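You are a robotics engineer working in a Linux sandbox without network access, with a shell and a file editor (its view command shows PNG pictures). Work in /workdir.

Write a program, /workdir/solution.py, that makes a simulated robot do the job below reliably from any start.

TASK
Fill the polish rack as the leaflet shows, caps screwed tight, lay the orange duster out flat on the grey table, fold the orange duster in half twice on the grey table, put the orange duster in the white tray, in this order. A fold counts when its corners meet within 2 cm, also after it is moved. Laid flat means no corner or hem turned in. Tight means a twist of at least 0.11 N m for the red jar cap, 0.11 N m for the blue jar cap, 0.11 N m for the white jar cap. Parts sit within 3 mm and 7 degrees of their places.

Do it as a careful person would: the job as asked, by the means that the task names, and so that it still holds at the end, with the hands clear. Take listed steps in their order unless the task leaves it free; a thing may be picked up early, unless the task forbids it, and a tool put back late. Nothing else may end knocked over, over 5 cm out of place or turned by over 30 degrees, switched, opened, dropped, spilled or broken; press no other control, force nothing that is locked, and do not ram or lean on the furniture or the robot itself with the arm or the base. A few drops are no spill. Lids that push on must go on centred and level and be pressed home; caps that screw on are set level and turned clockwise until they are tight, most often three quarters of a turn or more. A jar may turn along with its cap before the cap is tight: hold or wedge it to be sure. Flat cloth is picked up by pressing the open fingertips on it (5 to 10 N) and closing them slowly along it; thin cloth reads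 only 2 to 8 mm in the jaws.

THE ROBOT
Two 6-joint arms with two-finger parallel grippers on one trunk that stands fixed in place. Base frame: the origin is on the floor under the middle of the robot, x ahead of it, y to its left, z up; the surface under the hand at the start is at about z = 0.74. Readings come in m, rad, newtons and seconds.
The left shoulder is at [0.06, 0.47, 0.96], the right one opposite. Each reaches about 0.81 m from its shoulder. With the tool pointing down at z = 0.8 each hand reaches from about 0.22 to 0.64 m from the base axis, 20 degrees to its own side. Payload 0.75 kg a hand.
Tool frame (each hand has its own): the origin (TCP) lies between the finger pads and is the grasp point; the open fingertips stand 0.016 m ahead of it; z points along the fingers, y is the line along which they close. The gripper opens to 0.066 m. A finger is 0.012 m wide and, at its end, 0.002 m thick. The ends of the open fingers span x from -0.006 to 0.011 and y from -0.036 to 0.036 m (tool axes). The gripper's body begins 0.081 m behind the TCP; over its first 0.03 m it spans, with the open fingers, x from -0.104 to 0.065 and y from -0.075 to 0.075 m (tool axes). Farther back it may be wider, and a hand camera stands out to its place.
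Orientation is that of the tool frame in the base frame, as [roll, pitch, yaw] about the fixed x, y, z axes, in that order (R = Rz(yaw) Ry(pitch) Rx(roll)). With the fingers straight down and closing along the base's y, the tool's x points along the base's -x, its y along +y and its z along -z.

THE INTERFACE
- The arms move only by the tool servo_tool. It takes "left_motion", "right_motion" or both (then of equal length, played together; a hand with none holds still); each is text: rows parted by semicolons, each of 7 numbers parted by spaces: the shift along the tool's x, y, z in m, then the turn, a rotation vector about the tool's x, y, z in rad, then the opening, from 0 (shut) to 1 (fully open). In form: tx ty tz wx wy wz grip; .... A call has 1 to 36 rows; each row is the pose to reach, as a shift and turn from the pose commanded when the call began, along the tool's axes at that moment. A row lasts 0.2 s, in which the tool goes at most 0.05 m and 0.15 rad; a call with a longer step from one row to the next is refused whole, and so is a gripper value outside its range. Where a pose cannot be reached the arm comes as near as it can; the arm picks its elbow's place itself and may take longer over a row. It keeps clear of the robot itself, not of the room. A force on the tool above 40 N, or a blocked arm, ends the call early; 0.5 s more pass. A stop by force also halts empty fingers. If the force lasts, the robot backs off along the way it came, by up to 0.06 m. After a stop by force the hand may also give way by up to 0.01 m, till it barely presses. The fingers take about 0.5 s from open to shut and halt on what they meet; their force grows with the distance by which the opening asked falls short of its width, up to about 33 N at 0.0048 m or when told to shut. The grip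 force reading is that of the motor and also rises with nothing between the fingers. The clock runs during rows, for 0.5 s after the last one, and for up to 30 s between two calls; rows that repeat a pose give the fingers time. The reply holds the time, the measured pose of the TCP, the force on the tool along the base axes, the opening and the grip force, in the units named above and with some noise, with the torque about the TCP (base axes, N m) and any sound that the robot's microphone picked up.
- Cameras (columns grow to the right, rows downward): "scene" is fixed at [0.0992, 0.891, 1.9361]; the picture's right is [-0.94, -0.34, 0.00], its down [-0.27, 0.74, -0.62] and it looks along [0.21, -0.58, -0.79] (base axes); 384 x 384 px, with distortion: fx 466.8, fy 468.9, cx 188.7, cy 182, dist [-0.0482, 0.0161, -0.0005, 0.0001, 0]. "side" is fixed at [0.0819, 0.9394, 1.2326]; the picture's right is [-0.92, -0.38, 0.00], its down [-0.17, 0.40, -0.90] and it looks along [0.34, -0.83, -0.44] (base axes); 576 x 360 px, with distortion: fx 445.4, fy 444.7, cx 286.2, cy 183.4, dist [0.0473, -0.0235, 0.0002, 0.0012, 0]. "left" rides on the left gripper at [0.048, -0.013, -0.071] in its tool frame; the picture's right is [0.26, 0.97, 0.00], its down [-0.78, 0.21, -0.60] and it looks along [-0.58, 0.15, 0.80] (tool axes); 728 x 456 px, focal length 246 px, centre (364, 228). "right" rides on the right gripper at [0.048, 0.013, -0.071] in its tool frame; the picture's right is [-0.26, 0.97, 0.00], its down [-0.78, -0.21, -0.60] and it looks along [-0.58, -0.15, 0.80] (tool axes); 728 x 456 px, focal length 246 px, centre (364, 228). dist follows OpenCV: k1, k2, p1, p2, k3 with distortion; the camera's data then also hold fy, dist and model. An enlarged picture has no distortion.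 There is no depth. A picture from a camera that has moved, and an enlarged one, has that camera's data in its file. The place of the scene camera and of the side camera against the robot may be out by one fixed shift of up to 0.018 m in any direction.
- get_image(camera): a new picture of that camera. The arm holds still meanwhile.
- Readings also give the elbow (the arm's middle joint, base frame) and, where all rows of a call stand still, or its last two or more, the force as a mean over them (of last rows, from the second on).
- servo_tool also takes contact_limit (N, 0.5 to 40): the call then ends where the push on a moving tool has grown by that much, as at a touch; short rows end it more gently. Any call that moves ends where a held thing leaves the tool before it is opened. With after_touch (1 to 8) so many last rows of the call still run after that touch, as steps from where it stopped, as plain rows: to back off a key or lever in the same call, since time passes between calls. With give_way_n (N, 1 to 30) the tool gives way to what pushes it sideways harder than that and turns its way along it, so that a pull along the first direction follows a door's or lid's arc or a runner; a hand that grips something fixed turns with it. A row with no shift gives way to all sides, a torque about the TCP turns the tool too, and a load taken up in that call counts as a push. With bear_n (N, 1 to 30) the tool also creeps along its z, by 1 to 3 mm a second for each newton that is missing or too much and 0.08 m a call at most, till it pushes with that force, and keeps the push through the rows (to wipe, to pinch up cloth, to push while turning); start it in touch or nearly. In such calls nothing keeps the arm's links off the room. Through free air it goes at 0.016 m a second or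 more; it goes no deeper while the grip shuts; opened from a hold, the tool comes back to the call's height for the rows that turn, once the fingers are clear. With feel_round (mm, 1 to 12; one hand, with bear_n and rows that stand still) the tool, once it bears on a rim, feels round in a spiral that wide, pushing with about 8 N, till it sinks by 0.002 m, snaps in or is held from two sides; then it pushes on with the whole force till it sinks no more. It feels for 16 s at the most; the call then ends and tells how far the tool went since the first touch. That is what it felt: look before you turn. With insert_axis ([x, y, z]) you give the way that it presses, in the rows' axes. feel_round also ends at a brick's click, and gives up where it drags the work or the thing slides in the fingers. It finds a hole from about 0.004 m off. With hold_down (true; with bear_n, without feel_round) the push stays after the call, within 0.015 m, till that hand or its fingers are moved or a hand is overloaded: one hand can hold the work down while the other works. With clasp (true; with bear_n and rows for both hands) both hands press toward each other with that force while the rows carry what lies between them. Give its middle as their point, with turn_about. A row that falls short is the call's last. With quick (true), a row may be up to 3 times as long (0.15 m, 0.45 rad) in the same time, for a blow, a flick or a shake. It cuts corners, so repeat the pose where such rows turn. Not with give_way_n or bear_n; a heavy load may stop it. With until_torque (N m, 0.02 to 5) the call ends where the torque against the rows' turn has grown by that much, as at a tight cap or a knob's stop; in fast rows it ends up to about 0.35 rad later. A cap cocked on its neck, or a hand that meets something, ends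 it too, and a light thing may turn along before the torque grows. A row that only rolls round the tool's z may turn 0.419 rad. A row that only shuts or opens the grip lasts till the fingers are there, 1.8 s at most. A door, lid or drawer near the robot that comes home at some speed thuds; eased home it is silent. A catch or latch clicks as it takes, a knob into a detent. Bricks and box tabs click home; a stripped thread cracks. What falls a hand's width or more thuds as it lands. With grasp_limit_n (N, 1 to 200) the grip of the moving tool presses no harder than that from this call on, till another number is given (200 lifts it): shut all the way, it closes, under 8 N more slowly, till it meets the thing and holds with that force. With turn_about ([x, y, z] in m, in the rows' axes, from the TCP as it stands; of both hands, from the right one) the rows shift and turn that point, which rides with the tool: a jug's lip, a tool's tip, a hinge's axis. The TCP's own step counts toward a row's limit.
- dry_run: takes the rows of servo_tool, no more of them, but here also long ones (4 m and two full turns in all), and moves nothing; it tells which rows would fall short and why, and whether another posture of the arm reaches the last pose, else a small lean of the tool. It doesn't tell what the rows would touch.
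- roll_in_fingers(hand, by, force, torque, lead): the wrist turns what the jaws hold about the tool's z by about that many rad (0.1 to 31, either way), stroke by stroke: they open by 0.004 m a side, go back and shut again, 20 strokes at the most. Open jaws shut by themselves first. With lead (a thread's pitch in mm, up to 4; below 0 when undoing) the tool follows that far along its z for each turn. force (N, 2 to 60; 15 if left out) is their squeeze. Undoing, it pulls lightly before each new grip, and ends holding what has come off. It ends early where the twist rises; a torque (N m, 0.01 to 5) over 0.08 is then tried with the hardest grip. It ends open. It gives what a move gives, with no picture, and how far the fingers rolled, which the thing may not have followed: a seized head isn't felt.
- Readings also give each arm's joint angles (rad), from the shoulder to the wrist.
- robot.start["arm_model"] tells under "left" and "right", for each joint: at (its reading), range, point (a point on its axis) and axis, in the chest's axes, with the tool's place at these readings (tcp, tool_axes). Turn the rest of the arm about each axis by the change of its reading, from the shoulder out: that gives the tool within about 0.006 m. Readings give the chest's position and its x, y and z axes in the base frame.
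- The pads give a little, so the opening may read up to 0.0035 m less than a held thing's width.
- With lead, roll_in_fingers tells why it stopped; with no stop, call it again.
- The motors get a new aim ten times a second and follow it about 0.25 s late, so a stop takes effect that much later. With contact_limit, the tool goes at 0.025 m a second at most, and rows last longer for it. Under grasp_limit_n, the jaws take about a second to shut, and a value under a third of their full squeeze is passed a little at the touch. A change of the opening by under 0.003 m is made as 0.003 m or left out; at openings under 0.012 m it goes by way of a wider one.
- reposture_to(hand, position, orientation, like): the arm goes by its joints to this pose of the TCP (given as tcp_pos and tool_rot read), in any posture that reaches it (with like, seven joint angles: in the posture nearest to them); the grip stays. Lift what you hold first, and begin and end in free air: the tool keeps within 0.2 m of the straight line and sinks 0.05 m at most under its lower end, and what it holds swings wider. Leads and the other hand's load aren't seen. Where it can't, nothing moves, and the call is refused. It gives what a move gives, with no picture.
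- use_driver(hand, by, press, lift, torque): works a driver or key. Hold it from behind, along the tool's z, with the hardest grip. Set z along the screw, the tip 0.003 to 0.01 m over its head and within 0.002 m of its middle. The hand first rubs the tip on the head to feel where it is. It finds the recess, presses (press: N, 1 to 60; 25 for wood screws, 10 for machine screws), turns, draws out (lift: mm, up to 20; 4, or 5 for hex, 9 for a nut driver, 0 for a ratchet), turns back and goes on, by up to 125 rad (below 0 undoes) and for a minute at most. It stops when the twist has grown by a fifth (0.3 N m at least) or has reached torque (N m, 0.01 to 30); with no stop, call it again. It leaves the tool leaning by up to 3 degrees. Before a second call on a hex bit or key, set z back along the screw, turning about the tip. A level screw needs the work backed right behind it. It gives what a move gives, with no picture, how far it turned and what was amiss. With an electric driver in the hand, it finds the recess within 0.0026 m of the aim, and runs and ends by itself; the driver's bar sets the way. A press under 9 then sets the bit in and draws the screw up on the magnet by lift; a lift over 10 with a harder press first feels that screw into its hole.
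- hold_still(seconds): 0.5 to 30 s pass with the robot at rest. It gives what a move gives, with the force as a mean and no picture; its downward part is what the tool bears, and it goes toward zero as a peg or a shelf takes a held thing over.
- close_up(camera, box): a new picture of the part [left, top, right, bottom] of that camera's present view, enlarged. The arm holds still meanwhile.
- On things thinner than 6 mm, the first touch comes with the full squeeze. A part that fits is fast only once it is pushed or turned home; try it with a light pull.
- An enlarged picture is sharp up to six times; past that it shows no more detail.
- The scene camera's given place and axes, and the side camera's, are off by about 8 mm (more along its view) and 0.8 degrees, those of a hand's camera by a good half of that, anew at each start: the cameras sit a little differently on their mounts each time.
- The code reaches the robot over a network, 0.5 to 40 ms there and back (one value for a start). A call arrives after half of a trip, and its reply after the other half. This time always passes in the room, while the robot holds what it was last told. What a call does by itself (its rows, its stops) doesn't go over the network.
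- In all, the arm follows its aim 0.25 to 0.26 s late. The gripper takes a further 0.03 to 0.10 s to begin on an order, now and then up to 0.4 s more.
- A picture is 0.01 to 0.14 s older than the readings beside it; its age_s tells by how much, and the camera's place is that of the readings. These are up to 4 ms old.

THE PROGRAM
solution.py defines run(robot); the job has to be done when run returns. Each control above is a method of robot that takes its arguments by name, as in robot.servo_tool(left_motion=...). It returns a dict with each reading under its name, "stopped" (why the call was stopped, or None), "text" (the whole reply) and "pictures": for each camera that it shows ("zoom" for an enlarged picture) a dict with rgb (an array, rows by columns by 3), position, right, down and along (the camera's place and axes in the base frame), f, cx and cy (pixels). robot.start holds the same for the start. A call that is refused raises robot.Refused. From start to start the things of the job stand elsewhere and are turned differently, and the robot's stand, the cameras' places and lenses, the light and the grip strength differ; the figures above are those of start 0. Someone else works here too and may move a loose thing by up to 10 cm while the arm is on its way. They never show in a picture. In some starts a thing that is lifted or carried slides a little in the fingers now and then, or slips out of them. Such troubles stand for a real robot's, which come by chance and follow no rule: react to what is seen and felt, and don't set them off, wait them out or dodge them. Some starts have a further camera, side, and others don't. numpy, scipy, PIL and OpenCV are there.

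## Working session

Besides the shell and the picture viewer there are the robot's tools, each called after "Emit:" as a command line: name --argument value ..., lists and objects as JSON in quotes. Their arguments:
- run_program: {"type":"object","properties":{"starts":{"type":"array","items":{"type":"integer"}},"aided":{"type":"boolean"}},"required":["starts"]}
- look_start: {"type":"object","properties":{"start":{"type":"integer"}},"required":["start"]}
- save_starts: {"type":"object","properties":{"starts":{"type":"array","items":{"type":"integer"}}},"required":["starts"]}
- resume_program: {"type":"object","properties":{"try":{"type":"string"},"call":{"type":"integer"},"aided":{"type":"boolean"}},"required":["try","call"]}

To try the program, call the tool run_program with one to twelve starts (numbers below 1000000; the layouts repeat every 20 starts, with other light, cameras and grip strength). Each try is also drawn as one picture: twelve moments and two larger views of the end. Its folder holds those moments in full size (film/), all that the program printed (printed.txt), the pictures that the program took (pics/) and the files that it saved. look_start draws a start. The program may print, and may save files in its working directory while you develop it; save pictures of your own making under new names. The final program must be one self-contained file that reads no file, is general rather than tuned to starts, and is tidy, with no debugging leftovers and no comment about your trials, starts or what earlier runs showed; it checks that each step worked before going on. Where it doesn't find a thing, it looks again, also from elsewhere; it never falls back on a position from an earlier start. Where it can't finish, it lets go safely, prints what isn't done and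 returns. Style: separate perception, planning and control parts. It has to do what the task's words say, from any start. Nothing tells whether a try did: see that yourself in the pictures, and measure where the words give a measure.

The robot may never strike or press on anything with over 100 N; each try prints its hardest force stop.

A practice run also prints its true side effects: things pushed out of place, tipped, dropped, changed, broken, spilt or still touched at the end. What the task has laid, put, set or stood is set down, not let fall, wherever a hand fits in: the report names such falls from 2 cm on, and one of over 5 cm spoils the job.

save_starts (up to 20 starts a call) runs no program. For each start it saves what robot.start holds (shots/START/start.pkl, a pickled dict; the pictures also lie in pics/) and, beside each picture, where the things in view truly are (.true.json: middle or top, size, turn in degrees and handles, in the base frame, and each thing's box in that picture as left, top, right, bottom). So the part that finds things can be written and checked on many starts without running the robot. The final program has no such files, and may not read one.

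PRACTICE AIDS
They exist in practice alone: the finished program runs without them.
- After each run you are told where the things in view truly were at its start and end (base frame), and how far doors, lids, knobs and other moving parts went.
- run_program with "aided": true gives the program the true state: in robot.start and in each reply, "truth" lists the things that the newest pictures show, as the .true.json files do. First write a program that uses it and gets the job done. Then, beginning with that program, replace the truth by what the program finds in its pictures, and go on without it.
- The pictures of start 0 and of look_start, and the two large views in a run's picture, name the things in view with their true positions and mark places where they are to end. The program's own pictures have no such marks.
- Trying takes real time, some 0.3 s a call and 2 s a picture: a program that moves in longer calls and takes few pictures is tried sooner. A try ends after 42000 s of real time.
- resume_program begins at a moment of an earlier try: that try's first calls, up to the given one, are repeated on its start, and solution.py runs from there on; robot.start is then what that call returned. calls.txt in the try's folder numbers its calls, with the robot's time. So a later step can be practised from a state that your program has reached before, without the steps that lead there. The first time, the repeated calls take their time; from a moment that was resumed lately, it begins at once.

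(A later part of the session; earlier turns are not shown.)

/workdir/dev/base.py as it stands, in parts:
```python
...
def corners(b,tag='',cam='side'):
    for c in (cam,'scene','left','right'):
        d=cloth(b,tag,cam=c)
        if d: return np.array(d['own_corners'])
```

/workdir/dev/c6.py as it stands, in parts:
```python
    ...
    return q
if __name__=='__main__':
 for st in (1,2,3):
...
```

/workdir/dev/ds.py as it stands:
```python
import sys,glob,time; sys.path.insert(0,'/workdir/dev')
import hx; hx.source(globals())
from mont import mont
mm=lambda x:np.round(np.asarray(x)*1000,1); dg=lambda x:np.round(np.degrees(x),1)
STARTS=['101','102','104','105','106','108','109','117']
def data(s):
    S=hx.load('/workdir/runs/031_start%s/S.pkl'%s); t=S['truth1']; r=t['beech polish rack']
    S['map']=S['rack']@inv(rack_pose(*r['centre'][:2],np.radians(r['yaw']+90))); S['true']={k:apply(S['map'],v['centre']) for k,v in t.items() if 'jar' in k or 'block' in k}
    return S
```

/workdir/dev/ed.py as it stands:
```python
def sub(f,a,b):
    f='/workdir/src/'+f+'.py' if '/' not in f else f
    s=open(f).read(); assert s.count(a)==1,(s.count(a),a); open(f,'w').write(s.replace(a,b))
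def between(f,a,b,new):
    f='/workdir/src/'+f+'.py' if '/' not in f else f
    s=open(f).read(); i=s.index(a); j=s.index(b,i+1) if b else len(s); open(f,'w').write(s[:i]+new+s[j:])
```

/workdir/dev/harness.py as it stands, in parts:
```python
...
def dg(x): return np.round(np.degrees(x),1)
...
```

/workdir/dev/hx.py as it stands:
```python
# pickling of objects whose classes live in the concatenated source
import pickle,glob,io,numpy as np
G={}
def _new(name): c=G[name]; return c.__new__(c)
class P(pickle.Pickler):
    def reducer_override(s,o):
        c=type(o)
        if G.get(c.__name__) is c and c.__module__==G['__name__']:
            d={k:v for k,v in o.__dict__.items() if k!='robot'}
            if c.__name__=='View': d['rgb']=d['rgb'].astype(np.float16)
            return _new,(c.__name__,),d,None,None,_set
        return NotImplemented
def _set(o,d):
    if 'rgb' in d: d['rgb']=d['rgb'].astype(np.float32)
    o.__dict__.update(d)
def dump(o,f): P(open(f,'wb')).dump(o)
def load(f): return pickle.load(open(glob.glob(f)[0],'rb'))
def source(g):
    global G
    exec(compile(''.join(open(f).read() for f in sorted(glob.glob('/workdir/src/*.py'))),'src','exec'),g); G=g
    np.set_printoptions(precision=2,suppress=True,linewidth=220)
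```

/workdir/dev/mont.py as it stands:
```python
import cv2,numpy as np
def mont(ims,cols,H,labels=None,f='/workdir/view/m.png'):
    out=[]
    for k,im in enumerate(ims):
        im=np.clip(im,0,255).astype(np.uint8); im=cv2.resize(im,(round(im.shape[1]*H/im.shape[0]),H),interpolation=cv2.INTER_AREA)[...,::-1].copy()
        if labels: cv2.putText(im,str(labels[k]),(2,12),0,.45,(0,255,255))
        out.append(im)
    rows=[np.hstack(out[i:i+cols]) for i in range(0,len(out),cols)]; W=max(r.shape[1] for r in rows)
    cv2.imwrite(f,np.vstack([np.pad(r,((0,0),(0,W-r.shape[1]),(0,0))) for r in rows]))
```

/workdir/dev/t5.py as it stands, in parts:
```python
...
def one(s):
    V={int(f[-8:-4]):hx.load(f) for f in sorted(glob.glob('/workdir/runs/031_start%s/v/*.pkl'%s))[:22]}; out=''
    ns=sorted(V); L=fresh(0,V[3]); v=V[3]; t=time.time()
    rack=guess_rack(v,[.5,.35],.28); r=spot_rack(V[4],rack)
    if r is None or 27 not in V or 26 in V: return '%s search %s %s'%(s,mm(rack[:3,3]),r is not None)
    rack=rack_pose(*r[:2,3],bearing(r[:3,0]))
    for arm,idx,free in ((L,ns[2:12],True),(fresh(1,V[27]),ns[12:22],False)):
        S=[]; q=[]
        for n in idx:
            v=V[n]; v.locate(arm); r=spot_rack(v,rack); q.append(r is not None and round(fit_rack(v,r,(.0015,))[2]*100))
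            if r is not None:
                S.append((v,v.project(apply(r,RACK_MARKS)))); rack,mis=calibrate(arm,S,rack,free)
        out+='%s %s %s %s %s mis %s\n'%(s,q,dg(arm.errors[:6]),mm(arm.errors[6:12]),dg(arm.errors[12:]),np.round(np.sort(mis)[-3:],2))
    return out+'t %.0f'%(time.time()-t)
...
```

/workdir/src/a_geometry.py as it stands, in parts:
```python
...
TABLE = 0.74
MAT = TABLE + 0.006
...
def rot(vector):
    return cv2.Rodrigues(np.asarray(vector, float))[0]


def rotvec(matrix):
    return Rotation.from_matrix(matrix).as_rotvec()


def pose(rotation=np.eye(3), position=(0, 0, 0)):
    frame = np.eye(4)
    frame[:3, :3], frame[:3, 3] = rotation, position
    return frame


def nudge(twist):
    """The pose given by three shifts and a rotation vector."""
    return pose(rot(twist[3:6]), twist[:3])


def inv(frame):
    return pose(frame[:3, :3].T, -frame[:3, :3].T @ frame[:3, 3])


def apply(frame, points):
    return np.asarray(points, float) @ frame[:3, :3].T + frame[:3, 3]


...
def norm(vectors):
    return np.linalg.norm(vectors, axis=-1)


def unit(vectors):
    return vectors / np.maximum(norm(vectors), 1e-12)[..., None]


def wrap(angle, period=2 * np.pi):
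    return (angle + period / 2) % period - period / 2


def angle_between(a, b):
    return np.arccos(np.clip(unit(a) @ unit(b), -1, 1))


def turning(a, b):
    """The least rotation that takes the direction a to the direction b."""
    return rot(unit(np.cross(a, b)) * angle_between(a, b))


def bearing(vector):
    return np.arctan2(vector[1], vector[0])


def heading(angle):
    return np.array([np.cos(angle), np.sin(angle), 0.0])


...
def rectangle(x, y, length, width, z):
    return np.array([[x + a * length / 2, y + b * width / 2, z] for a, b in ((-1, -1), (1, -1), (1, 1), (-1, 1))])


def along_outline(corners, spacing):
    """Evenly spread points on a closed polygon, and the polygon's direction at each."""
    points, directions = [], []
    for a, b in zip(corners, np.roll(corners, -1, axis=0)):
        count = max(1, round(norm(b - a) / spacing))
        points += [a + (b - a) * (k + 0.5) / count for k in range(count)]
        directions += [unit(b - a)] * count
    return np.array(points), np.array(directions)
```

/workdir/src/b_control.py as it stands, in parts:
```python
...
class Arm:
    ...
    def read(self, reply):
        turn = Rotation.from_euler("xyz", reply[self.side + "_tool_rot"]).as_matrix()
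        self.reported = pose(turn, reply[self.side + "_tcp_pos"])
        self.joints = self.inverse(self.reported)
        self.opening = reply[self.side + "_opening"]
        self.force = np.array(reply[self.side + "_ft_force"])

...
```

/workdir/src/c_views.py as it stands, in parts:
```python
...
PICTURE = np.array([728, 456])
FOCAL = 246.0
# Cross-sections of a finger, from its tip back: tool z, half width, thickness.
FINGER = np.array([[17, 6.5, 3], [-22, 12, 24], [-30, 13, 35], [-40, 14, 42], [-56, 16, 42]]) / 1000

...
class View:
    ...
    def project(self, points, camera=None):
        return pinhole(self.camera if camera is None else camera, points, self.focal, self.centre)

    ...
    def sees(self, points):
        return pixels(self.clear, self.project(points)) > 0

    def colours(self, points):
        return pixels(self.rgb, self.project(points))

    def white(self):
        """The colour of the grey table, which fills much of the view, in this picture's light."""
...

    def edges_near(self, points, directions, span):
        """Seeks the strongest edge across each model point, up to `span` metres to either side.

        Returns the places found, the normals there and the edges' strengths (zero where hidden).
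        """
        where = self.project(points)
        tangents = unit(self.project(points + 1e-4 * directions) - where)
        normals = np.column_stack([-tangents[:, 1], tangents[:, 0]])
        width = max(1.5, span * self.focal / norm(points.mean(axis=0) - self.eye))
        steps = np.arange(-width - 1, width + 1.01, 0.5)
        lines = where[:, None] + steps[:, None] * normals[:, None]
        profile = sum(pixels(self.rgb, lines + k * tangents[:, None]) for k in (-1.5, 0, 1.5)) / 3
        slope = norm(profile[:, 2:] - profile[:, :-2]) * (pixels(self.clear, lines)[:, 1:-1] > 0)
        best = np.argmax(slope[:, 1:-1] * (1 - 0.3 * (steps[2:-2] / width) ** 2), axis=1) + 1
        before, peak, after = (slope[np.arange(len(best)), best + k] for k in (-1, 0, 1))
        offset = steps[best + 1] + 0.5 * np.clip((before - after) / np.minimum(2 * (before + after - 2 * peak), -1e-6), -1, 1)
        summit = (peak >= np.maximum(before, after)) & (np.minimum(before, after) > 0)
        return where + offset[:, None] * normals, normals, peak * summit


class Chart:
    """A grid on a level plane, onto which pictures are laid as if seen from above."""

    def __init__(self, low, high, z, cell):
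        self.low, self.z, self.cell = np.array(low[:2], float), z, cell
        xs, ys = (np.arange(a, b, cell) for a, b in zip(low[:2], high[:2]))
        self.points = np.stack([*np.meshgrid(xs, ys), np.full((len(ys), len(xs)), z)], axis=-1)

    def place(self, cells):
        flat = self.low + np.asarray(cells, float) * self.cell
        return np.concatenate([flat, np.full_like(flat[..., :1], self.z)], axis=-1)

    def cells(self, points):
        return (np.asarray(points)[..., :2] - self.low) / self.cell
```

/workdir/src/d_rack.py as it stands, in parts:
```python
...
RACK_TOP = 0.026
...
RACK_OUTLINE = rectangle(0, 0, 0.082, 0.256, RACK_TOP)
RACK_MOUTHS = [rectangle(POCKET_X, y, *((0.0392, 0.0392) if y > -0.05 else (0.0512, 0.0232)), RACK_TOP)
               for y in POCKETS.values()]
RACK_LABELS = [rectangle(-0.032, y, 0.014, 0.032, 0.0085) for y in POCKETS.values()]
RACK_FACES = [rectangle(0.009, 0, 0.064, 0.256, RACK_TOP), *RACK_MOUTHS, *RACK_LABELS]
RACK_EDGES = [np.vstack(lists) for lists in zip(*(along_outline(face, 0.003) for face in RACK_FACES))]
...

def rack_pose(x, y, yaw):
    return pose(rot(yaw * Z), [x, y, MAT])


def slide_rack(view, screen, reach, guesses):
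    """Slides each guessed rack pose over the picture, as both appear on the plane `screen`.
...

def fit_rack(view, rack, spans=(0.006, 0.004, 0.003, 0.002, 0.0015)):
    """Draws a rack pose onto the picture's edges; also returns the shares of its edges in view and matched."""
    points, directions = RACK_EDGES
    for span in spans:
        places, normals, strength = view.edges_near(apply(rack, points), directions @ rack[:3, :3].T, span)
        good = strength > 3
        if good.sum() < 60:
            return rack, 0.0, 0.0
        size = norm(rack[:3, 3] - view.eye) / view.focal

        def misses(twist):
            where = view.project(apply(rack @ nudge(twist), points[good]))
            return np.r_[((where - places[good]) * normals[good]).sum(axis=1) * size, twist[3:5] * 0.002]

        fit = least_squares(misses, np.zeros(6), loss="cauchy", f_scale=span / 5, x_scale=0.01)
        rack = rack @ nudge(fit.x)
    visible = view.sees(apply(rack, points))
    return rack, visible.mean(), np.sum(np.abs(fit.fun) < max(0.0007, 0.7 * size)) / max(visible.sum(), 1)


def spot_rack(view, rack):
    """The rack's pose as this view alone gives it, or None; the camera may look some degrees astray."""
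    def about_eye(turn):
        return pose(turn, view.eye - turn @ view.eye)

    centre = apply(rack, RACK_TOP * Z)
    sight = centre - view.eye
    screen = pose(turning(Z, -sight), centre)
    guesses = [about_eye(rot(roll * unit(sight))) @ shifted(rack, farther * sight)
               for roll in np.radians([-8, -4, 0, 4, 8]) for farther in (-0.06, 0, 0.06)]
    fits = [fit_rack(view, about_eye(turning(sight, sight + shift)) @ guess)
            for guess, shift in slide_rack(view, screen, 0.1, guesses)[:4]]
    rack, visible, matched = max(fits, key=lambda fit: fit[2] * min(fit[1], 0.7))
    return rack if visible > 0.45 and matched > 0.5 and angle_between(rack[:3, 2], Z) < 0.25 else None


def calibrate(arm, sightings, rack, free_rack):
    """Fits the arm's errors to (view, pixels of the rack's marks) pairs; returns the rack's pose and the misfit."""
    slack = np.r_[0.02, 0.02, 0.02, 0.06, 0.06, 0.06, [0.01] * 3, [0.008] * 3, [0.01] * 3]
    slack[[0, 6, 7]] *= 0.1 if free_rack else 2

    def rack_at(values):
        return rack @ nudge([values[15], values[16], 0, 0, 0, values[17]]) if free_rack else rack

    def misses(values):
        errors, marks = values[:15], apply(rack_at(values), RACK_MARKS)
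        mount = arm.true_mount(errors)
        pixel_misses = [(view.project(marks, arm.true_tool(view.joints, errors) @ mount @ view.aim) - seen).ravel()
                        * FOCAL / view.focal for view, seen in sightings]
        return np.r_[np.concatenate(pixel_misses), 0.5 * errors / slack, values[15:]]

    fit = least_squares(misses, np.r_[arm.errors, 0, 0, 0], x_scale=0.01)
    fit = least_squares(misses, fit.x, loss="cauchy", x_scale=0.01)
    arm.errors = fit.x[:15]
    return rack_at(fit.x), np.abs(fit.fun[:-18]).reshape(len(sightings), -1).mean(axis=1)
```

View /workdir/view/m.png

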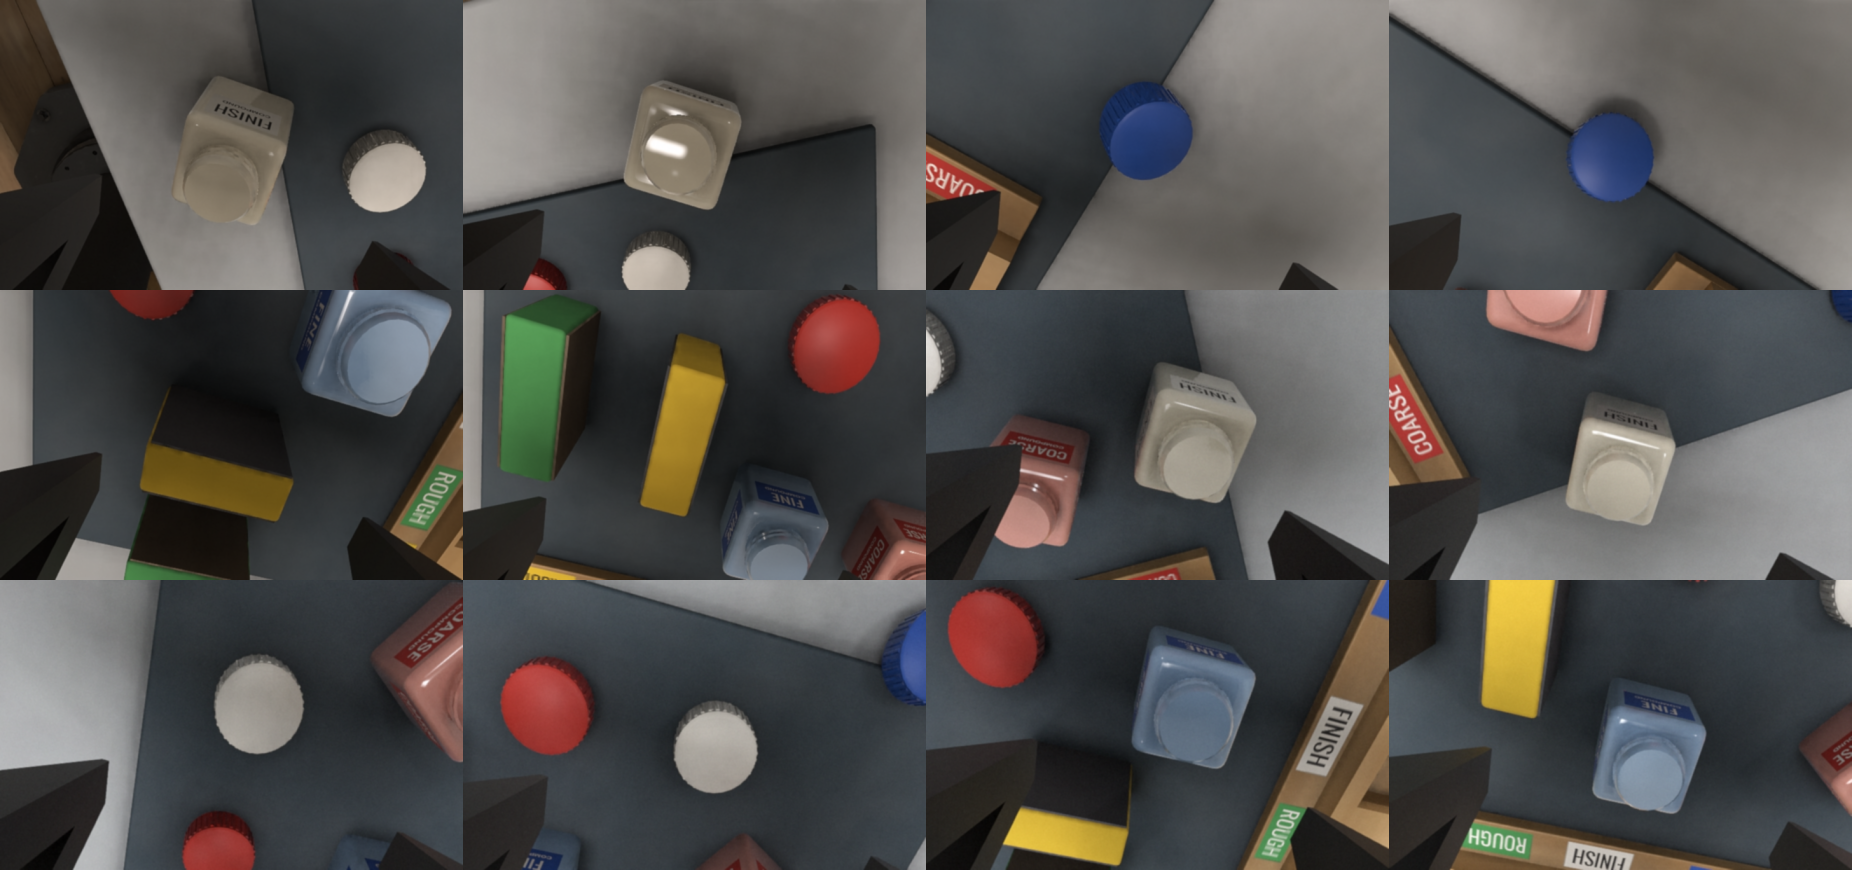

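```bash
cd /workdir && cat > /tmp/e.py <<'E'
import sys; sys.path.insert(0,'/workdir/dev')
from ed import *
between('src/a_geometry.py','def along_outline',None,'''def ring(radius, z):
    return np.array([radius * heading(angle) + z * Z for angle in np.linspace(0, 2 * np.pi, 40, endpoint=False)])


def rounded_box(length, width, height, radius):
    """Points on a box with rounded edges that stands on the origin."""
    octant = unit(np.array(list(itertools.product(range(3), repeat=3))[1:], float))
    corner = np.array([length, width, height]) / 2 - radius + radius * octant
    return np.vstack([corner * signs for signs in itertools.product((-1, 1), repeat=3)]) + height / 2 * Z


def along_outline(corners, spacing):
    """Evenly spread points on a closed polygon, and the polygon's direction at each."""
    sides = np.roll(corners, -1, axis=0) - corners
    ends = np.cumsum(norm(sides))
    count = max(4, round(ends[-1] / spacing))
    way = (np.arange(count) + 0.5) * ends[-1] / count
    side = np.searchsorted(ends, way)
    directions = unit(sides[side])
    return corners[side] + sides[side] - directions * (ends[side] - way)[:, None], directions


''')
sub('src/c_views.py','class Chart:','''@dataclass
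class Shape:
    """A rigid thing's model: convex solids, which show their outlines, and closed lines on its upper side."""
    solids: list
    lines: list
    spacing: float = 0.002

    def edges(self, eye):
        """Points and directions along the edges that show from this place in the model's frame."""
        found = [along_outline(line, self.spacing) for line in self.lines]
        turn = turning(Z, -eye)

        def flat(points):
            rays = (points - eye) @ turn
            return (rays[:, :2] / rays[:, 2:]).astype(np.float32)

        hulls = [solid[cv2.convexHull(flat(solid), returnPoints=False).ravel()] for solid in self.solids]
        for k, hull in enumerate(hulls):
            points, directions = along_outline(hull, self.spacing)
            for other in map(flat, hulls[:k] + hulls[k + 1:]):
                free = [cv2.pointPolygonTest(other, point, False) < 0 for point in flat(points).tolist()]
                points, directions = points[free], directions[free]
            found.append((points, directions))
        return [np.vstack(lists) for lists in zip(*found)]


@dataclass
class Fit:
    """A model's pose, with the share of its edges that is in view and the share of these that the pictures bear out."""
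    frame: np.ndarray
    visible: float = 0.0
    matched: float = 0.0

    @property
    def merit(self):
        return self.matched * min(self.visible, 0.7)


def fit_shape(views, shape, frame, spans, slack=(1,) * 6, floor=0.0):
    """Draws a model onto the pictures' edges, over ever shorter spans.

    `slack` tells how far it is likely to shift and turn about its own axes. What lies below `floor` is hidden.
    """
    start = frame
    for span in spans:
        samples, total, visible = [], 0, 0
        for view in views:
            points, directions = shape.edges(apply(inv(frame), view.eye))
            exposed = apply(frame, points)[:, 2] > floor
            points, directions = points[exposed], directions[exposed]
            seen = view.sees(apply(frame, points)) if len(points) else np.zeros(0, bool)
            total, visible = total + len(points), visible + seen.sum()
            if seen.any():
                places, normals, strength = view.edges_near(apply(frame, points), directions @ frame[:3, :3].T, span)
                good = strength > FAINTEST_EDGE
                samples.append((view, points[good], places[good], normals[good], norm(frame[:3, 3] - view.eye) / view.focal))
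        if sum(len(sample[1]) for sample in samples) < 20:
            return Fit(frame)

        def misses(twist):
            moved = frame @ nudge(twist)
            stray = inv(start) @ moved
            gaps = [((view.project(apply(moved, points)) - places) * normals).sum(axis=1) * size
                    for view, points, places, normals, size in samples]
            return np.r_[np.concatenate(gaps), 0.002 * np.r_[stray[:3, 3], cv2.Rodrigues(stray[:3, :3])[0].ravel()] / slack]

        def loss(squares):
            values = np.array([np.log1p(squares), 1 / (1 + squares), -1 / (1 + squares) ** 2])
            values[:, -6:] = [squares[-6:], np.ones(6), np.zeros(6)]
            return values

        fit = least_squares(misses, np.zeros(6), loss=loss, f_scale=span / 5, x_scale=[0.01] * 3 + [0.2] * 3, max_nfev=12)
        frame = frame @ nudge(fit.x)
    sizes = np.concatenate([np.full(len(sample[1]), sample[4]) for sample in samples])
    return Fit(frame, visible / total, np.sum(np.abs(fit.fun[:-6]) < np.maximum(0.0006, 0.7 * sizes)) / visible)


class Chart:''')
sub('src/c_views.py','FOCAL = 246.0\n','FOCAL = 246.0\nFAINTEST_EDGE = 2.5\n')
between('src/d_rack.py','RACK_FACES =','def rack_pose','''RACK = Shape([], [rectangle(0.009, 0, 0.064, 0.256, RACK_TOP), *RACK_MOUTHS, *RACK_LABELS], 0.003)
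RACK_EDGES = RACK.edges(Z)
RACK_MARKS = np.vstack([RACK.lines[0], RACK_LABELS[0][:1], RACK_LABELS[-1][:1]])
RACK_SPANS = (0.006, 0.004, 0.003, 0.002, 0.0015)


''')
between('src/d_rack.py','def fit_rack','def spot_rack','')
between('src/d_rack.py','    fits = [fit_rack','def calibrate','''    fits = [fit_shape([view], RACK, about_eye(turning(sight, sight + shift)) @ guess, RACK_SPANS)
            for guess, shift in slide_rack(view, screen, 0.1, guesses)[:4]]
    best = max(fits, key=lambda fit: fit.merit)
    return best.frame if best.visible > 0.45 and best.matched > 0.5 and best.frame[2, 2] > 0.97 else None


''')
E
python /tmp/e.py
sed -i 's/round(fit_rack(v,r,(.0015,))\[2\]\*100)/round(fit_shape([v],RACK,r,(.0015,)).matched*100)/' dev/t5.py
OMP_NUM_THREADS=1 python dev/t5.py 101 112 | sed -E 's/ +/ /g'
cat > dev/t6.py <<'E'
exec(open('/workdir/dev/ds.py').read())
from scipy.optimize import minimize
def jar(w=34,h=41,r=3.5,nr=11,top=53,tr=11): return Shape([rounded_box(w/1e3,w/1e3,h/1e3,r/1e3),np.vstack([ring(nr/1e3,h/1e3),ring(tr/1e3,top/1e3)])],[ring(tr/1e3,top/1e3)])
def cap(r=15.5,tr=14.5,h=15,s=13): return Shape([np.vstack([ring(r/1e3,0),ring(r/1e3,s/1e3),ring(tr/1e3,h/1e3)])],[ring(tr/1e3,h/1e3)])
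def block(l=46,w=18,h=56,r=1,cw=15.5): return Shape([rounded_box(w/1e3,l/1e3,h/1e3,r/1e3)],[rectangle(0,0,cw/1e3,l/1e3,h/1e3)])
import inspect
DS=[data(s) for s in ('101','105','108','109')]
for f,word in ((jar,'compound'),(cap,'cap'),(block,'block')):
    P={k:v.default for k,v in inspect.signature(f).parameters.items()}; cases=[]
    for S in DS:
        for k,p in S['true'].items():
            t=S['truth1'][k]
            if word in k and not t['tilt']:
                F=pose(S['map'][:3,:3]@rot(np.radians(t['yaw'])*Z),p-Z*t['size'][2]/2); V=S['survey']+[h[0] for h in S['hover'][k]]
                cases.append([V,F,F])
    cases=cases[::2] if len(cases)>8 else cases
    def score(P,spans=(.0012,)):
        sh=f(**P); m=[]
        for c in cases:
            r=fit_shape(c[0],sh,c[1],spans); m.append(r.matched); c[1]=r.frame
        return np.mean(m)
    score(P,(.004,.003,.002)); best=score(P); print(word,len(cases),P,round(best,3))
    for step in (1,.5):
        for k in P:
            for d in (step,-step):
                while True:
                    Q={**P,k:P[k]+d}; s=score(Q)
                    if s>best+.003: P,best=Q,s
                    else: break
    print('  ->',P,round(best,3)); score(P)
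    for c in cases: print('    ',mm(c[1][:3,3]-c[2][:3,3]),dg(rotvec(c[1][:3,:3]@c[2][:3,:3].T)),end='')
    print()
E
time OMP_NUM_THREADS=1 python dev/t6.py | sed -E 's/ +/ /g'
```

```text
101 [76, 75, 73, 77, 82, 87, 83, 74, 77, 83] [-0. 1. -0.9 -3.5 4. -3.5] [ 0. -0. 0.9 -3.1 -0.5 2.5] [0.1 0. 0.1] mis [0.48 0.56 0.77]
101 [72, 71, 73, 76, 88, 79, 75, 83, 83, 80] [ 0.1 -0.3 0.1 3.4 0.6 2.6] [14.2 -2.7 0.8 2.6 -0.4 3. ] [-0.1 -0. 0.1] mis [0.18 0.22 0.24]
t 9
112 [73, 88, 68, 71, 66, 81, 86, 81, 85, 80] [-0. 0. 0.1 5.8 -0. 1.6] [-0. -0. 2.6 -7. 2.7 7.9] [ 0.5 0.5 -0. ] mis [0.68 0.81 1.49]
112 [72, 68, 67, 77, 84] [-2.7 -0.3 0.3 3.6 -1.5 -2.8] [-31.1 -9.3 0.2 -1.5 -1.1 7.4] [ 0.1 -0.2 -0.1] mis [0.16 0.17 0.17]
t 8
compound 5 {'w': 34, 'h': 41, 'r': 3.5, 'nr': 11, 'top': 53, 'tr': 11} 0.673
 -> {'w': 34, 'h': 41, 'r': 3.5, 'nr': 10.5, 'top': 53, 'tr': 11} 0.678
 [-0.8 -0.2 2.1] [-0.2 1. -0.4] [-0.1 -0.4 -1. ] [-0.3 0.5 0.3] [-0.4 -0.1 -0.2] [0.3 1.2 0. ] [-0.4 -0. -0.6] [0.1 1.4 0.7] [-0.4 -0. 1.3] [0. 0.5 0.6]
cap 6 {'r': 15.5, 'tr': 14.5, 'h': 15, 's': 13} 0.541
 -> {'r': 15.5, 'tr': 14.5, 'h': 15, 's': 9} 0.582
 [-0.3 -0.6 4.8] [ -2.2 0.6 -54.4] [ 0.4 -0.3 3.9] [ 0.1 -4.7 -1.5] [ 0.7 0.4 -0.5] [ 0.2 -3.7 17.5] [ 0.6 -0.4 1.1] [ 0. -4. -10.9] [ 0.2 -1.2 3. ] [ -4.9 -5.4 -38.4] [ 0.3 -0.3 2.4] [-2.4 -3.1 2.5]
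block 8 {'l': 46, 'w': 18, 'h': 56, 'r': 1, 'cw': 15.5} 0.514
 -> {'l': 46.0, 'w': 18, 'h': 56, 'r': 2, 'cw': 16.5} 0.612
 [ 0.2 -0.4 1.4] [ 0.1 0.1 -0. ] [ 0. -0.5 -0.1] [0.1 0.2 0.1] [ 0.1 -0.7 -0.6] [ 0.3 -0.5 -0.2] [ 0.3 -0.7 -2.2] [ 0.2 -0.2 0.3] [-0.1 -0.2 0. ] [ 0.4 0.3 -0.7] [-0.2 0.1 0.5] [-0.1 0. -0. ] [-0.2 -0. 1.4] [0. 0.1 0.3] [ 0.1 -0. 1.1] [-0.1 0.1 -0.2]
real	0m10.852s
user	0m10.590s
sys	0m0.211s
```

```bash
cd /workdir && cat >> dev/ds.py <<'E'
def overlay(v,sh,F,rad=.03,H=300,floor=0):
    P,_=sh.edges(apply(inv(F),v.eye)); W=apply(F,P); W=W[W[:,2]>floor]; q=v.project(W); c=(q.min(0)+q.max(0))/2; r=np.ptp(q,axis=0).max()*.68; k=H/2/r
    M=np.array([[k,0,H/2-k*(c[0]-.5)],[0,k,H/2-k*(c[1]-.5)]]); im=cv2.warpAffine(v.rgb,M,(H,H),flags=cv2.INTER_CUBIC); im=np.clip(im*230/np.percentile(im,99),0,255).astype(np.uint8)
    for p in (q-c)*k+H/2: cv2.circle(im,tuple(int(round(x)) for x in p),1,(0,255,0),-1)
    return im
E
python - <<'E'
exec(open('/workdir/dev/ds.py').read())
src=open('/workdir/dev/t6.py').read().split('\n'); exec('\n'.join(src[2:5]))
S=data('104'); ims=[]
for n,sh in (('white',cap()),('red',cap()),('fine',jar()),('rough',block(r=2,cw=16.5))):
    k=[k for k in S['hover'] if k.startswith(n)][0]; t=S['truth1'][k]; p=S['true'][k]
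    F=pose(S['map'][:3,:3]@rot(np.radians(t['yaw'])*Z),p-Z*t['size'][2]/2)
    for h in S['hover'][k]:
        r=fit_shape([h[0]],sh,F,(.004,.002,.001),slack=(1,1,.0003,.003,.003,1)); ims.append(overlay(h[0],sh,r.frame,H=440))
mont(ims,4,440)
E
```

```text
(no output)
```

View /workdir/view/m.png

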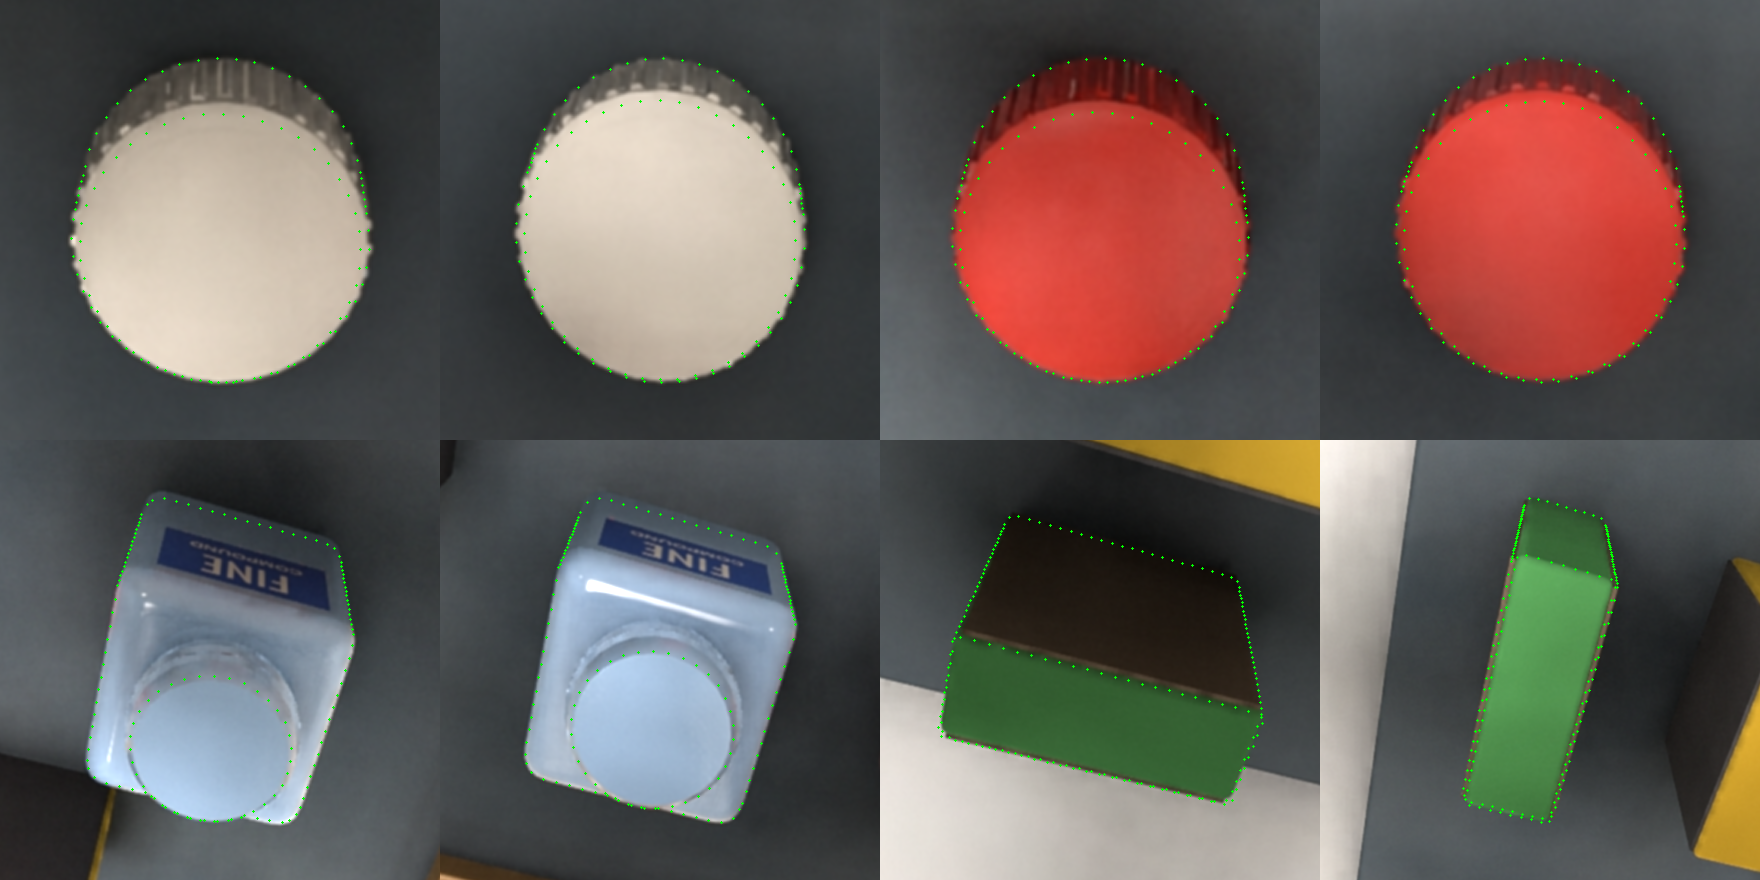

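```bash
cd /workdir && cat > dev/t6.py <<'E'
exec(open('/workdir/dev/ds.py').read())
def jar(w=34,h=41,r=3.5,rb=2.5,top=53,tr=11,nr=11.5):
    a,b=rounded_box(w/1e3,w/1e3,h/1e3,r/1e3),rounded_box(w/1e3,w/1e3,h/1e3,rb/1e3)
    return Shape([np.vstack([a[a[:,2]>.02],b[b[:,2]<.02]]),np.vstack([ring(nr/1e3,h/1e3),ring(tr/1e3,top/1e3)])],[ring(tr/1e3,top/1e3)])
def cap(r=15.5,tr=15,h=13.5,s=11,b=0,dome=12): return Shape([np.vstack([ring(r/1e3,b/1e3),ring(r/1e3,s/1e3),ring(tr/1e3,h/1e3),ring(dome/1e3,.015)])],[ring(tr/1e3,h/1e3)])
def block(l=46,w=18,h=56,r=2,cw=16,ch=55.5,cl=45): return Shape([rounded_box(w/1e3,l/1e3,h/1e3,r/1e3)],[rectangle(0,0,cw/1e3,cl/1e3,ch/1e3)])
import inspect
if __name__=='__main__':
  DS=[data(s) for s in ('102','105','108','109','117')]
  for f,word,fixed in ((jar,'compound',('w','top')),(cap,'cap',('b',)),(block,'block',('l','h'))):
    P={k:v.default for k,v in inspect.signature(f).parameters.items()}; cases=[]
    for S in DS:
        for k,p in S['true'].items():
            t=S['truth1'][k]
            if word in k and not t['tilt']:
                F=pose(S['map'][:3,:3]@rot(np.radians(t['yaw'])*Z),p-Z*t['size'][2]/2)
                cases+=[[[h[0]],F,F] for h in S['hover'][k]]
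    def score(P,spans=(.001,)):
        sh=f(**P); m=[]
        for c in cases:
            r=fit_shape(c[0],sh,c[1],spans,slack=(1,1,1,.01,.01,1)); c[1]=pose(rot(bearing(r.frame[:3,0])*Z),r.frame[:3,3]); v=c[0][0]
            p,d=sh.edges(apply(inv(r.frame),v.eye)); w=apply(r.frame,p); pl,n,st=v.edges_near(w,d@r.frame[:3,:3].T,.001)
            e=((v.project(w)-pl)*n).sum(1)*norm(w-v.eye)/v.focal; m.append(np.mean(np.exp(-(e/.0003)**2)*(st>2.5)))
        return np.mean(m)
    score(P,(.004,.003,.002)); best=score(P); print(word,len(cases),P,round(best,3))
    for step in (.75,.25):
        for k in P:
            for d in (step,-step):
                while k not in fixed:
                    Q={**P,k:P[k]+d}; s=score(Q)
                    if s>best+.003: P,best=Q,s
                    else: break
    print('  ->',P,round(best,3)); sh=f(**P)
    E=np.array([[*mm(r[:3,3]-c[2][:3,3]),*dg(r[:2,2])] for c in cases for r in [fit_shape(c[0],sh,c[1],(.002,.001)).frame]]); print(np.median(E,0),np.percentile(abs(E),80,axis=0),abs(E).max(0))
E
time OMP_NUM_THREADS=1 python dev/t6.py | sed -E 's/ +/ /g'
```

```text
compound 28 {'w': 34, 'h': 41, 'r': 3.5, 'rb': 2.5, 'top': 53, 'tr': 11, 'nr': 11.5} 0.62
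 -> {'w': 34, 'h': 41.75, 'r': 3.5, 'rb': 3.25, 'top': 53, 'tr': 10.5, 'nr': 11.5} 0.716
[-0.4 -0.25 -0.2 0.6 -0.25] [0.8 0.6 0.76 1. 0.9 ] [1.1 0.9 0.9 1.7 1.3]
cap 26 {'r': 15.5, 'tr': 15, 'h': 13.5, 's': 11, 'b': 0, 'dome': 12} 0.72
 -> {'r': 15.25, 'tr': 15, 'h': 13.25, 's': 10.25, 'b': 0, 'dome': 12.75} 0.785
[-0.2 -0.3 2.15 0.25 0.1 ] [0.5 0.6 2.9 0.6 0.4] [0.9 1.2 3.2 0.8 1.1]
block 20 {'l': 46, 'w': 18, 'h': 56, 'r': 2, 'cw': 16, 'ch': 55.5, 'cl': 45} 0.617
 -> {'l': 46, 'w': 17.25, 'h': 56, 'r': 2.0, 'cw': 16.25, 'ch': 55.5, 'cl': 45.75} 0.673
[-0.2 -0.05 0.65 -0.2 -0.1 ] [0.72 1.1 1.22 0.52 1.12] [2. 1.2 1.7 1.8 1.6]
real	0m20.812s
user	0m20.149s
sys	0m0.345s
```

```bash
cd /workdir && cat > src/e_parts.py <<'E'
# ======================================================================================
# Perception: jars, caps and blocks
# ======================================================================================

@dataclass
class Form:
    """A part's model, which stands on the origin, and how it may be held."""
    shape: Shape
    size: tuple
    turns: int
    shoulder: float
    bite: float


JAR = Form(Shape([rounded_box(0.034, 0.034, 0.0417, 0.0034), np.vstack([ring(0.0115, 0.0417), ring(0.0105, 0.053)])],
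                 [ring(0.0105, 0.053)]), (0.034, 0.034, 0.053), turns=4, shoulder=0.0417, bite=0.019)
CAP = Form(Shape([np.vstack([ring(0.0154, 0), ring(0.0154, 0.0102), ring(0.0151, 0.0133), ring(0.0128, 0.015)])],
                 [ring(0.0151, 0.0133)], 0.0015), (0.031, 0.031, 0.015), turns=24, shoulder=0.015, bite=0.012)
BLOCK = Form(Shape([rounded_box(0.046, 0.0174, 0.056, 0.002)], [rectangle(0, 0, 0.0457, 0.0163, 0.0555)]),
             (0.046, 0.018, 0.056), turns=2, shoulder=0.056, bite=0.026)


@dataclass(eq=False)
class Part:
    """One of the things that go into the rack; its tint is given as a middle and a spread."""
    name: str
    form: Form
    pocket: str
    tint: tuple
    spread: tuple
    frame: np.ndarray = None


def leaflet_parts():
    """The parts in the order in which the leaflet puts them in."""
    return [Part("coarse jar", JAR, "coarse", (0.33, -0.09, -0.1), (0.09, 0.06, 0.35)),
            Part("fine jar", JAR, "fine", (-0.12, 0.13, 0.05), (0.06, 0.06, 0.3)),
            Part("finish jar", JAR, "finish", (0.03, -0.1, 0.12), (0.04, 0.045, 0.3)),
            Part("red cap", CAP, "coarse", (0.95, -0.09, -0.6), (0.2, 0.1, 0.45)),
            Part("blue cap", CAP, "fine", (-0.31, 0.56, -0.55), (0.12, 0.12, 0.4)),
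            Part("white cap", CAP, "finish", (0.02, -0.035, 0.22), (0.04, 0.04, 0.2)),
            Part("rough block", BLOCK, "rough", (-0.57, -0.53, -0.5), (0.12, 0.12, 0.45)),
            Part("smooth block", BLOCK, "smooth", (0.18, -1.08, -0.25), (0.12, 0.2, 0.45))]


def top_candidates(views, part, place, reach, taken):
    """Places at which the views show a patch of the part's colour at the height of its top, likeliest first."""
    chart = Chart(place - reach - 0.03, place + reach + 0.03, MAT + part.form.size[2] - 0.002, 0.002)
    votes, voters = 0.0, 0.6
    for view in views:
        seen = view.sees(chart.points)
        votes += seen * np.exp(-0.5 * norm((view.tints(chart.points) - part.tint) / part.spread) ** 2)
        voters += seen
    share = ((votes / voters) ** 1.5).astype(np.float32)
    score = cv2.GaussianBlur(share, (0, 0), 3) - 0.7 * cv2.GaussianBlur(share, (0, 0), 9)
    for outline in taken:
        cv2.fillConvexPoly(score, cv2.convexHull(chart.cells(outline).astype(np.int32)), 0)
    peaks = (score == cv2.dilate(score, np.ones((13, 13)))) & (score > max(0.015, 0.3 * score.max()))
    return chart.points[peaks][np.argsort(-score[peaks])[:3]]


def edge_support(views, shape, frame):
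    """A quick measure of how well the pictures' edges agree with a rough pose."""
    support = 0.0
    for view in views:
        points, directions = shape.edges(apply(inv(frame), view.eye))
        points = apply(frame, points[::2])
        places, _, strength = view.edges_near(points, directions[::2] @ frame[:3, :3].T, 0.003)
        gaps = norm(places - view.project(points)) * norm(points - view.eye) / view.focal
        support += np.mean(strength / (strength + 8) * np.exp(-(gaps / 0.0025) ** 2))
    return support


def fit_standing(views, form, top):
    """The best pose of a part whose top is near this place: upright, or tipped as on the mat's edge."""
    yaws = [0] if form is CAP else np.arange(0, 2 * np.pi / form.turns - 0.01, np.radians(15))
    tilts = [np.zeros(3), *(0.22 * heading(angle) for angle in np.radians(np.arange(0, 360, 45)))]
    guesses = [pose(rot(tilt) @ rot(yaw * Z), top) @ pose(position=-form.size[2] * Z) for yaw in yaws for tilt in tilts]
    guesses.sort(key=lambda guess: -edge_support(views, form.shape, guess))
    return max((fit_shape(views, form.shape, guess, (0.005, 0.004, 0.003, 0.002, 0.0015), (0.02,) * 3 + (0.3,) * 3)
                for guess in guesses[:4]), key=lambda fit: fit.merit)


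def rests_on_table(form, frame):
    lowest = min(apply(frame, solid)[:, 2].min() for solid in form.shape.solids)
    return TABLE - 0.006 < lowest < MAT + 0.006


def find_part(views, part, place, reach, taken):
    """The pose of a loose part within reach of a place and outside the outlines that are taken, or None."""
    fits = [fit_standing(views, part.form, top) for top in top_candidates(views, part, place, reach, taken)]
    fits = [fit for fit in fits if fit.visible > 0.4 and fit.matched > 0.45 and rests_on_table(part.form, fit.frame)]
    return max(fits, key=lambda fit: fit.merit).frame if fits else None


def footprint(part):
    return apply(part.frame, np.vstack(part.form.shape.solids))


E
cat > /tmp/e.py <<'E'
import sys; sys.path.insert(0,'/workdir/dev')
from ed import *
sub('src/c_views.py','''    def edges_near(''','''    def tints(self, points):
        """Red against green, blue against green, and brightness, as logarithms relative to the table's grey."""
        logs = np.log(self.colours(points) / self.white() + 0.02)
        return logs @ np.array([[1, -1, 0], [0, -1, 1], [1 / 3] * 3]).T

    def edges_near(''')
E
python /tmp/e.py
cat > dev/t7.py <<'E'
exec(open('/workdir/dev/ds.py').read())
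def one(s):
    S=data(s); V=S['survey'] if len(sys.argv)<2 else [S['survey'][int(c)] for c in sys.argv[1]]; taken=[apply(S['rack'],RACK_OUTLINE)]; out=s; t0=time.time()
    for p in leaflet_parts():
        k=[k for k in S['true'] if k.split()[0]==p.name.split()[0]][0]; t=S['truth1'][k]
        p.frame=find_part(V,p,apply(S['rack'],[-.12,.03,0]),.28,taken)
        if p.frame is None: out+=' | %s NONE'%p.name; continue
        taken.append(footprint(p)); c=apply(p.frame,Z*p.form.size[2]/2); e=c-S['true'][k]; m=fit_shape(V,p.form.shape,p.frame,(.0015,))
        dy=dg(wrap(bearing(p.frame[:3,0])-bearing(S['map'][:3,0])-np.radians(t['yaw']+90),2*np.pi/p.form.turns)) if p.form is not CAP else 0
        out+=' | %s%.1f y%.0f t%.0f/%d m%d'%(p.name[:2],norm(e)*1000,dy,dg(angle_between(p.frame[:3,2],Z)),t['tilt'],m.matched*100)
    return out+' %.0fs'%(time.time()-t0)
from multiprocessing import Pool
cv2.setNumThreads(1)
print('\n'.join(Pool().map(one,STARTS)))
E
OMP_NUM_THREADS=1 python dev/t7.py
```

```text
101 | co2.8 y0 t0/0 m59 | fi4.1 y-2 t1/0 m50 | fi1.0 y1 t12/11 m52 | re5.8 y0 t3/0 m58 | bl3.1 y0 t1/0 m58 | wh4.7 y0 t2/0 m60 | ro5.9 y0 t1/0 m61 | sm5.2 y1 t1/0 m55 4s
102 | co0.7 y1 t1/0 m60 | fi0.7 y-0 t1/0 m59 | finish jar NONE | re1.8 y0 t2/0 m72 | bl0.7 y0 t13/13 m61 | wh1.7 y0 t3/0 m66 | ro1.9 y-0 t1/0 m56 | sm0.9 y0 t0/0 m72 5s
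104 | co0.9 y-0 t1/0 m64 | fi0.8 y-0 t0/0 m71 | fi1.2 y-1 t9/10 m54 | re2.1 y0 t3/0 m65 | bl0.6 y0 t10/23 m52 | wh2.1 y0 t3/0 m69 | ro1.8 y0 t1/0 m68 | sm1.0 y-0 t2/0 m76 4s
105 | co2.2 y2 t3/0 m52 | fi1.4 y-0 t2/0 m50 | finish jar NONE | re0.9 y0 t4/0 m60 | bl0.3 y0 t2/0 m64 | wh0.6 y0 t1/0 m61 | ro2.9 y0 t2/0 m56 | sm2.5 y0 t1/0 m65 5s
106 | co1.6 y0 t2/0 m68 | fi1.5 y-0 t2/0 m63 | finish jar NONE | re4.9 y0 t3/0 m66 | bl2.0 y0 t13/17 m51 | wh4.1 y0 t7/0 m66 | ro1.4 y-0 t1/0 m62 | sm2.8 y-0 t1/0 m77 3s
108 | co0.4 y-1 t1/0 m66 | fi0.7 y-0 t2/0 m66 | fi1.1 y0 t2/0 m64 | re2.5 y0 t0/0 m87 | bl1.4 y0 t14/14 m78 | wh2.4 y0 t1/0 m79 | ro0.7 y0 t1/0 m74 | sm1.1 y-0 t0/0 m87 3s
109 | co1.3 y-0 t1/0 m73 | fi1.2 y0 t0/0 m65 | fi0.8 y-0 t1/0 m79 | re3.4 y0 t1/0 m81 | bl3.2 y0 t1/0 m77 | wh3.2 y0 t0/0 m82 | ro1.8 y0 t1/0 m71 | sm1.5 y0 t0/0 m75 4s
117 | co0.9 y0 t1/0 m67 | fi0.9 y-1 t1/0 m58 | fi1.0 y1 t1/0 m68 | re1.9 y0 t1/0 m71 | bl1.8 y0 t0/0 m83 | wh2.0 y0 t2/0 m75 | ro0.9 y0 t1/0 m63 | smooth block NONE 4s
```

```bash
cd /workdir && python - <<'E'
exec(open('/workdir/dev/ds.py').read())
ims=[]
for s,i in (('102',2),('105',2),('106',2),('117',7),('104',4)):
    S=data(s); V=S['survey']; p=leaflet_parts()[i]; k=[k for k in S['true'] if k.split()[0]==p.name.split()[0]][0]; top=S['true'][k]+Z*p.form.size[2]/2
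    C=top_candidates(V,p,apply(S['rack'],[-.12,.03,0]),.28,[apply(S['rack'],RACK_OUTLINE)]); print(s,mm(C-top).tolist(),[v.tints(top).round(2).tolist() for v in V])
    f=fit_standing(V,p.form,min(C,key=lambda c:norm(c-top)) if len(C) else top); print('  ',f.visible,f.matched,mm(apply(f.frame,Z*p.form.size[2])-top),rests_on_table(p.form,f.frame))
    ims+=[overlay(v,p.form.shape,f.frame,H=220) for v in V]
mont(ims,8,220)
E
```

```text
102 [[-12.1, -1.9, -2.5], [259.9, -263.9, -2.5], [265.9, -239.9, -2.5]] [[0.04, -0.09, 0.17], [0.0, -0.0, 0.2], [-0.0, -0.03, 0.23]]
   1.0 0.43414634146341463 [-2.8 -2.6 -3. ] True
105 [[-9.5, -1.3, 0.5], [244.5, -237.3, 0.5], [280.5, -373.3, 0.5]] [[0.05, -0.1, 0.09], [0.02, -0.06, 0.24], [-0.02, -0.05, 0.2]]
   1.0 0.36982968369829683 [-4.2  4.2 -5.4] True
106 [[-8.0, 3.8, -2.5]] [[0.04, -0.1, 0.16], [0.02, -0.06, 0.31], [0.03, -0.07, 0.25]]
   1.0 0.38386308068459657 [-5.6  3.  -0.3] True
117 [[-7.7, -2.0, -2.0]] [[0.15, -1.02, -0.11], [0.15, -1.01, -0.15], [0.15, -1.03, -0.14]]
   1.0 0.3966165413533835 [-9.6 -0.6  0.9] True
104 [[-3.3, -3.6, -1.5]] [[-0.47, 0.64, -0.81], [-0.4, 0.63, -0.62], [-0.54, 0.67, -0.68]]
   1.0 0.4896551724137931 [-1.1  1.1  0.1] True
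```

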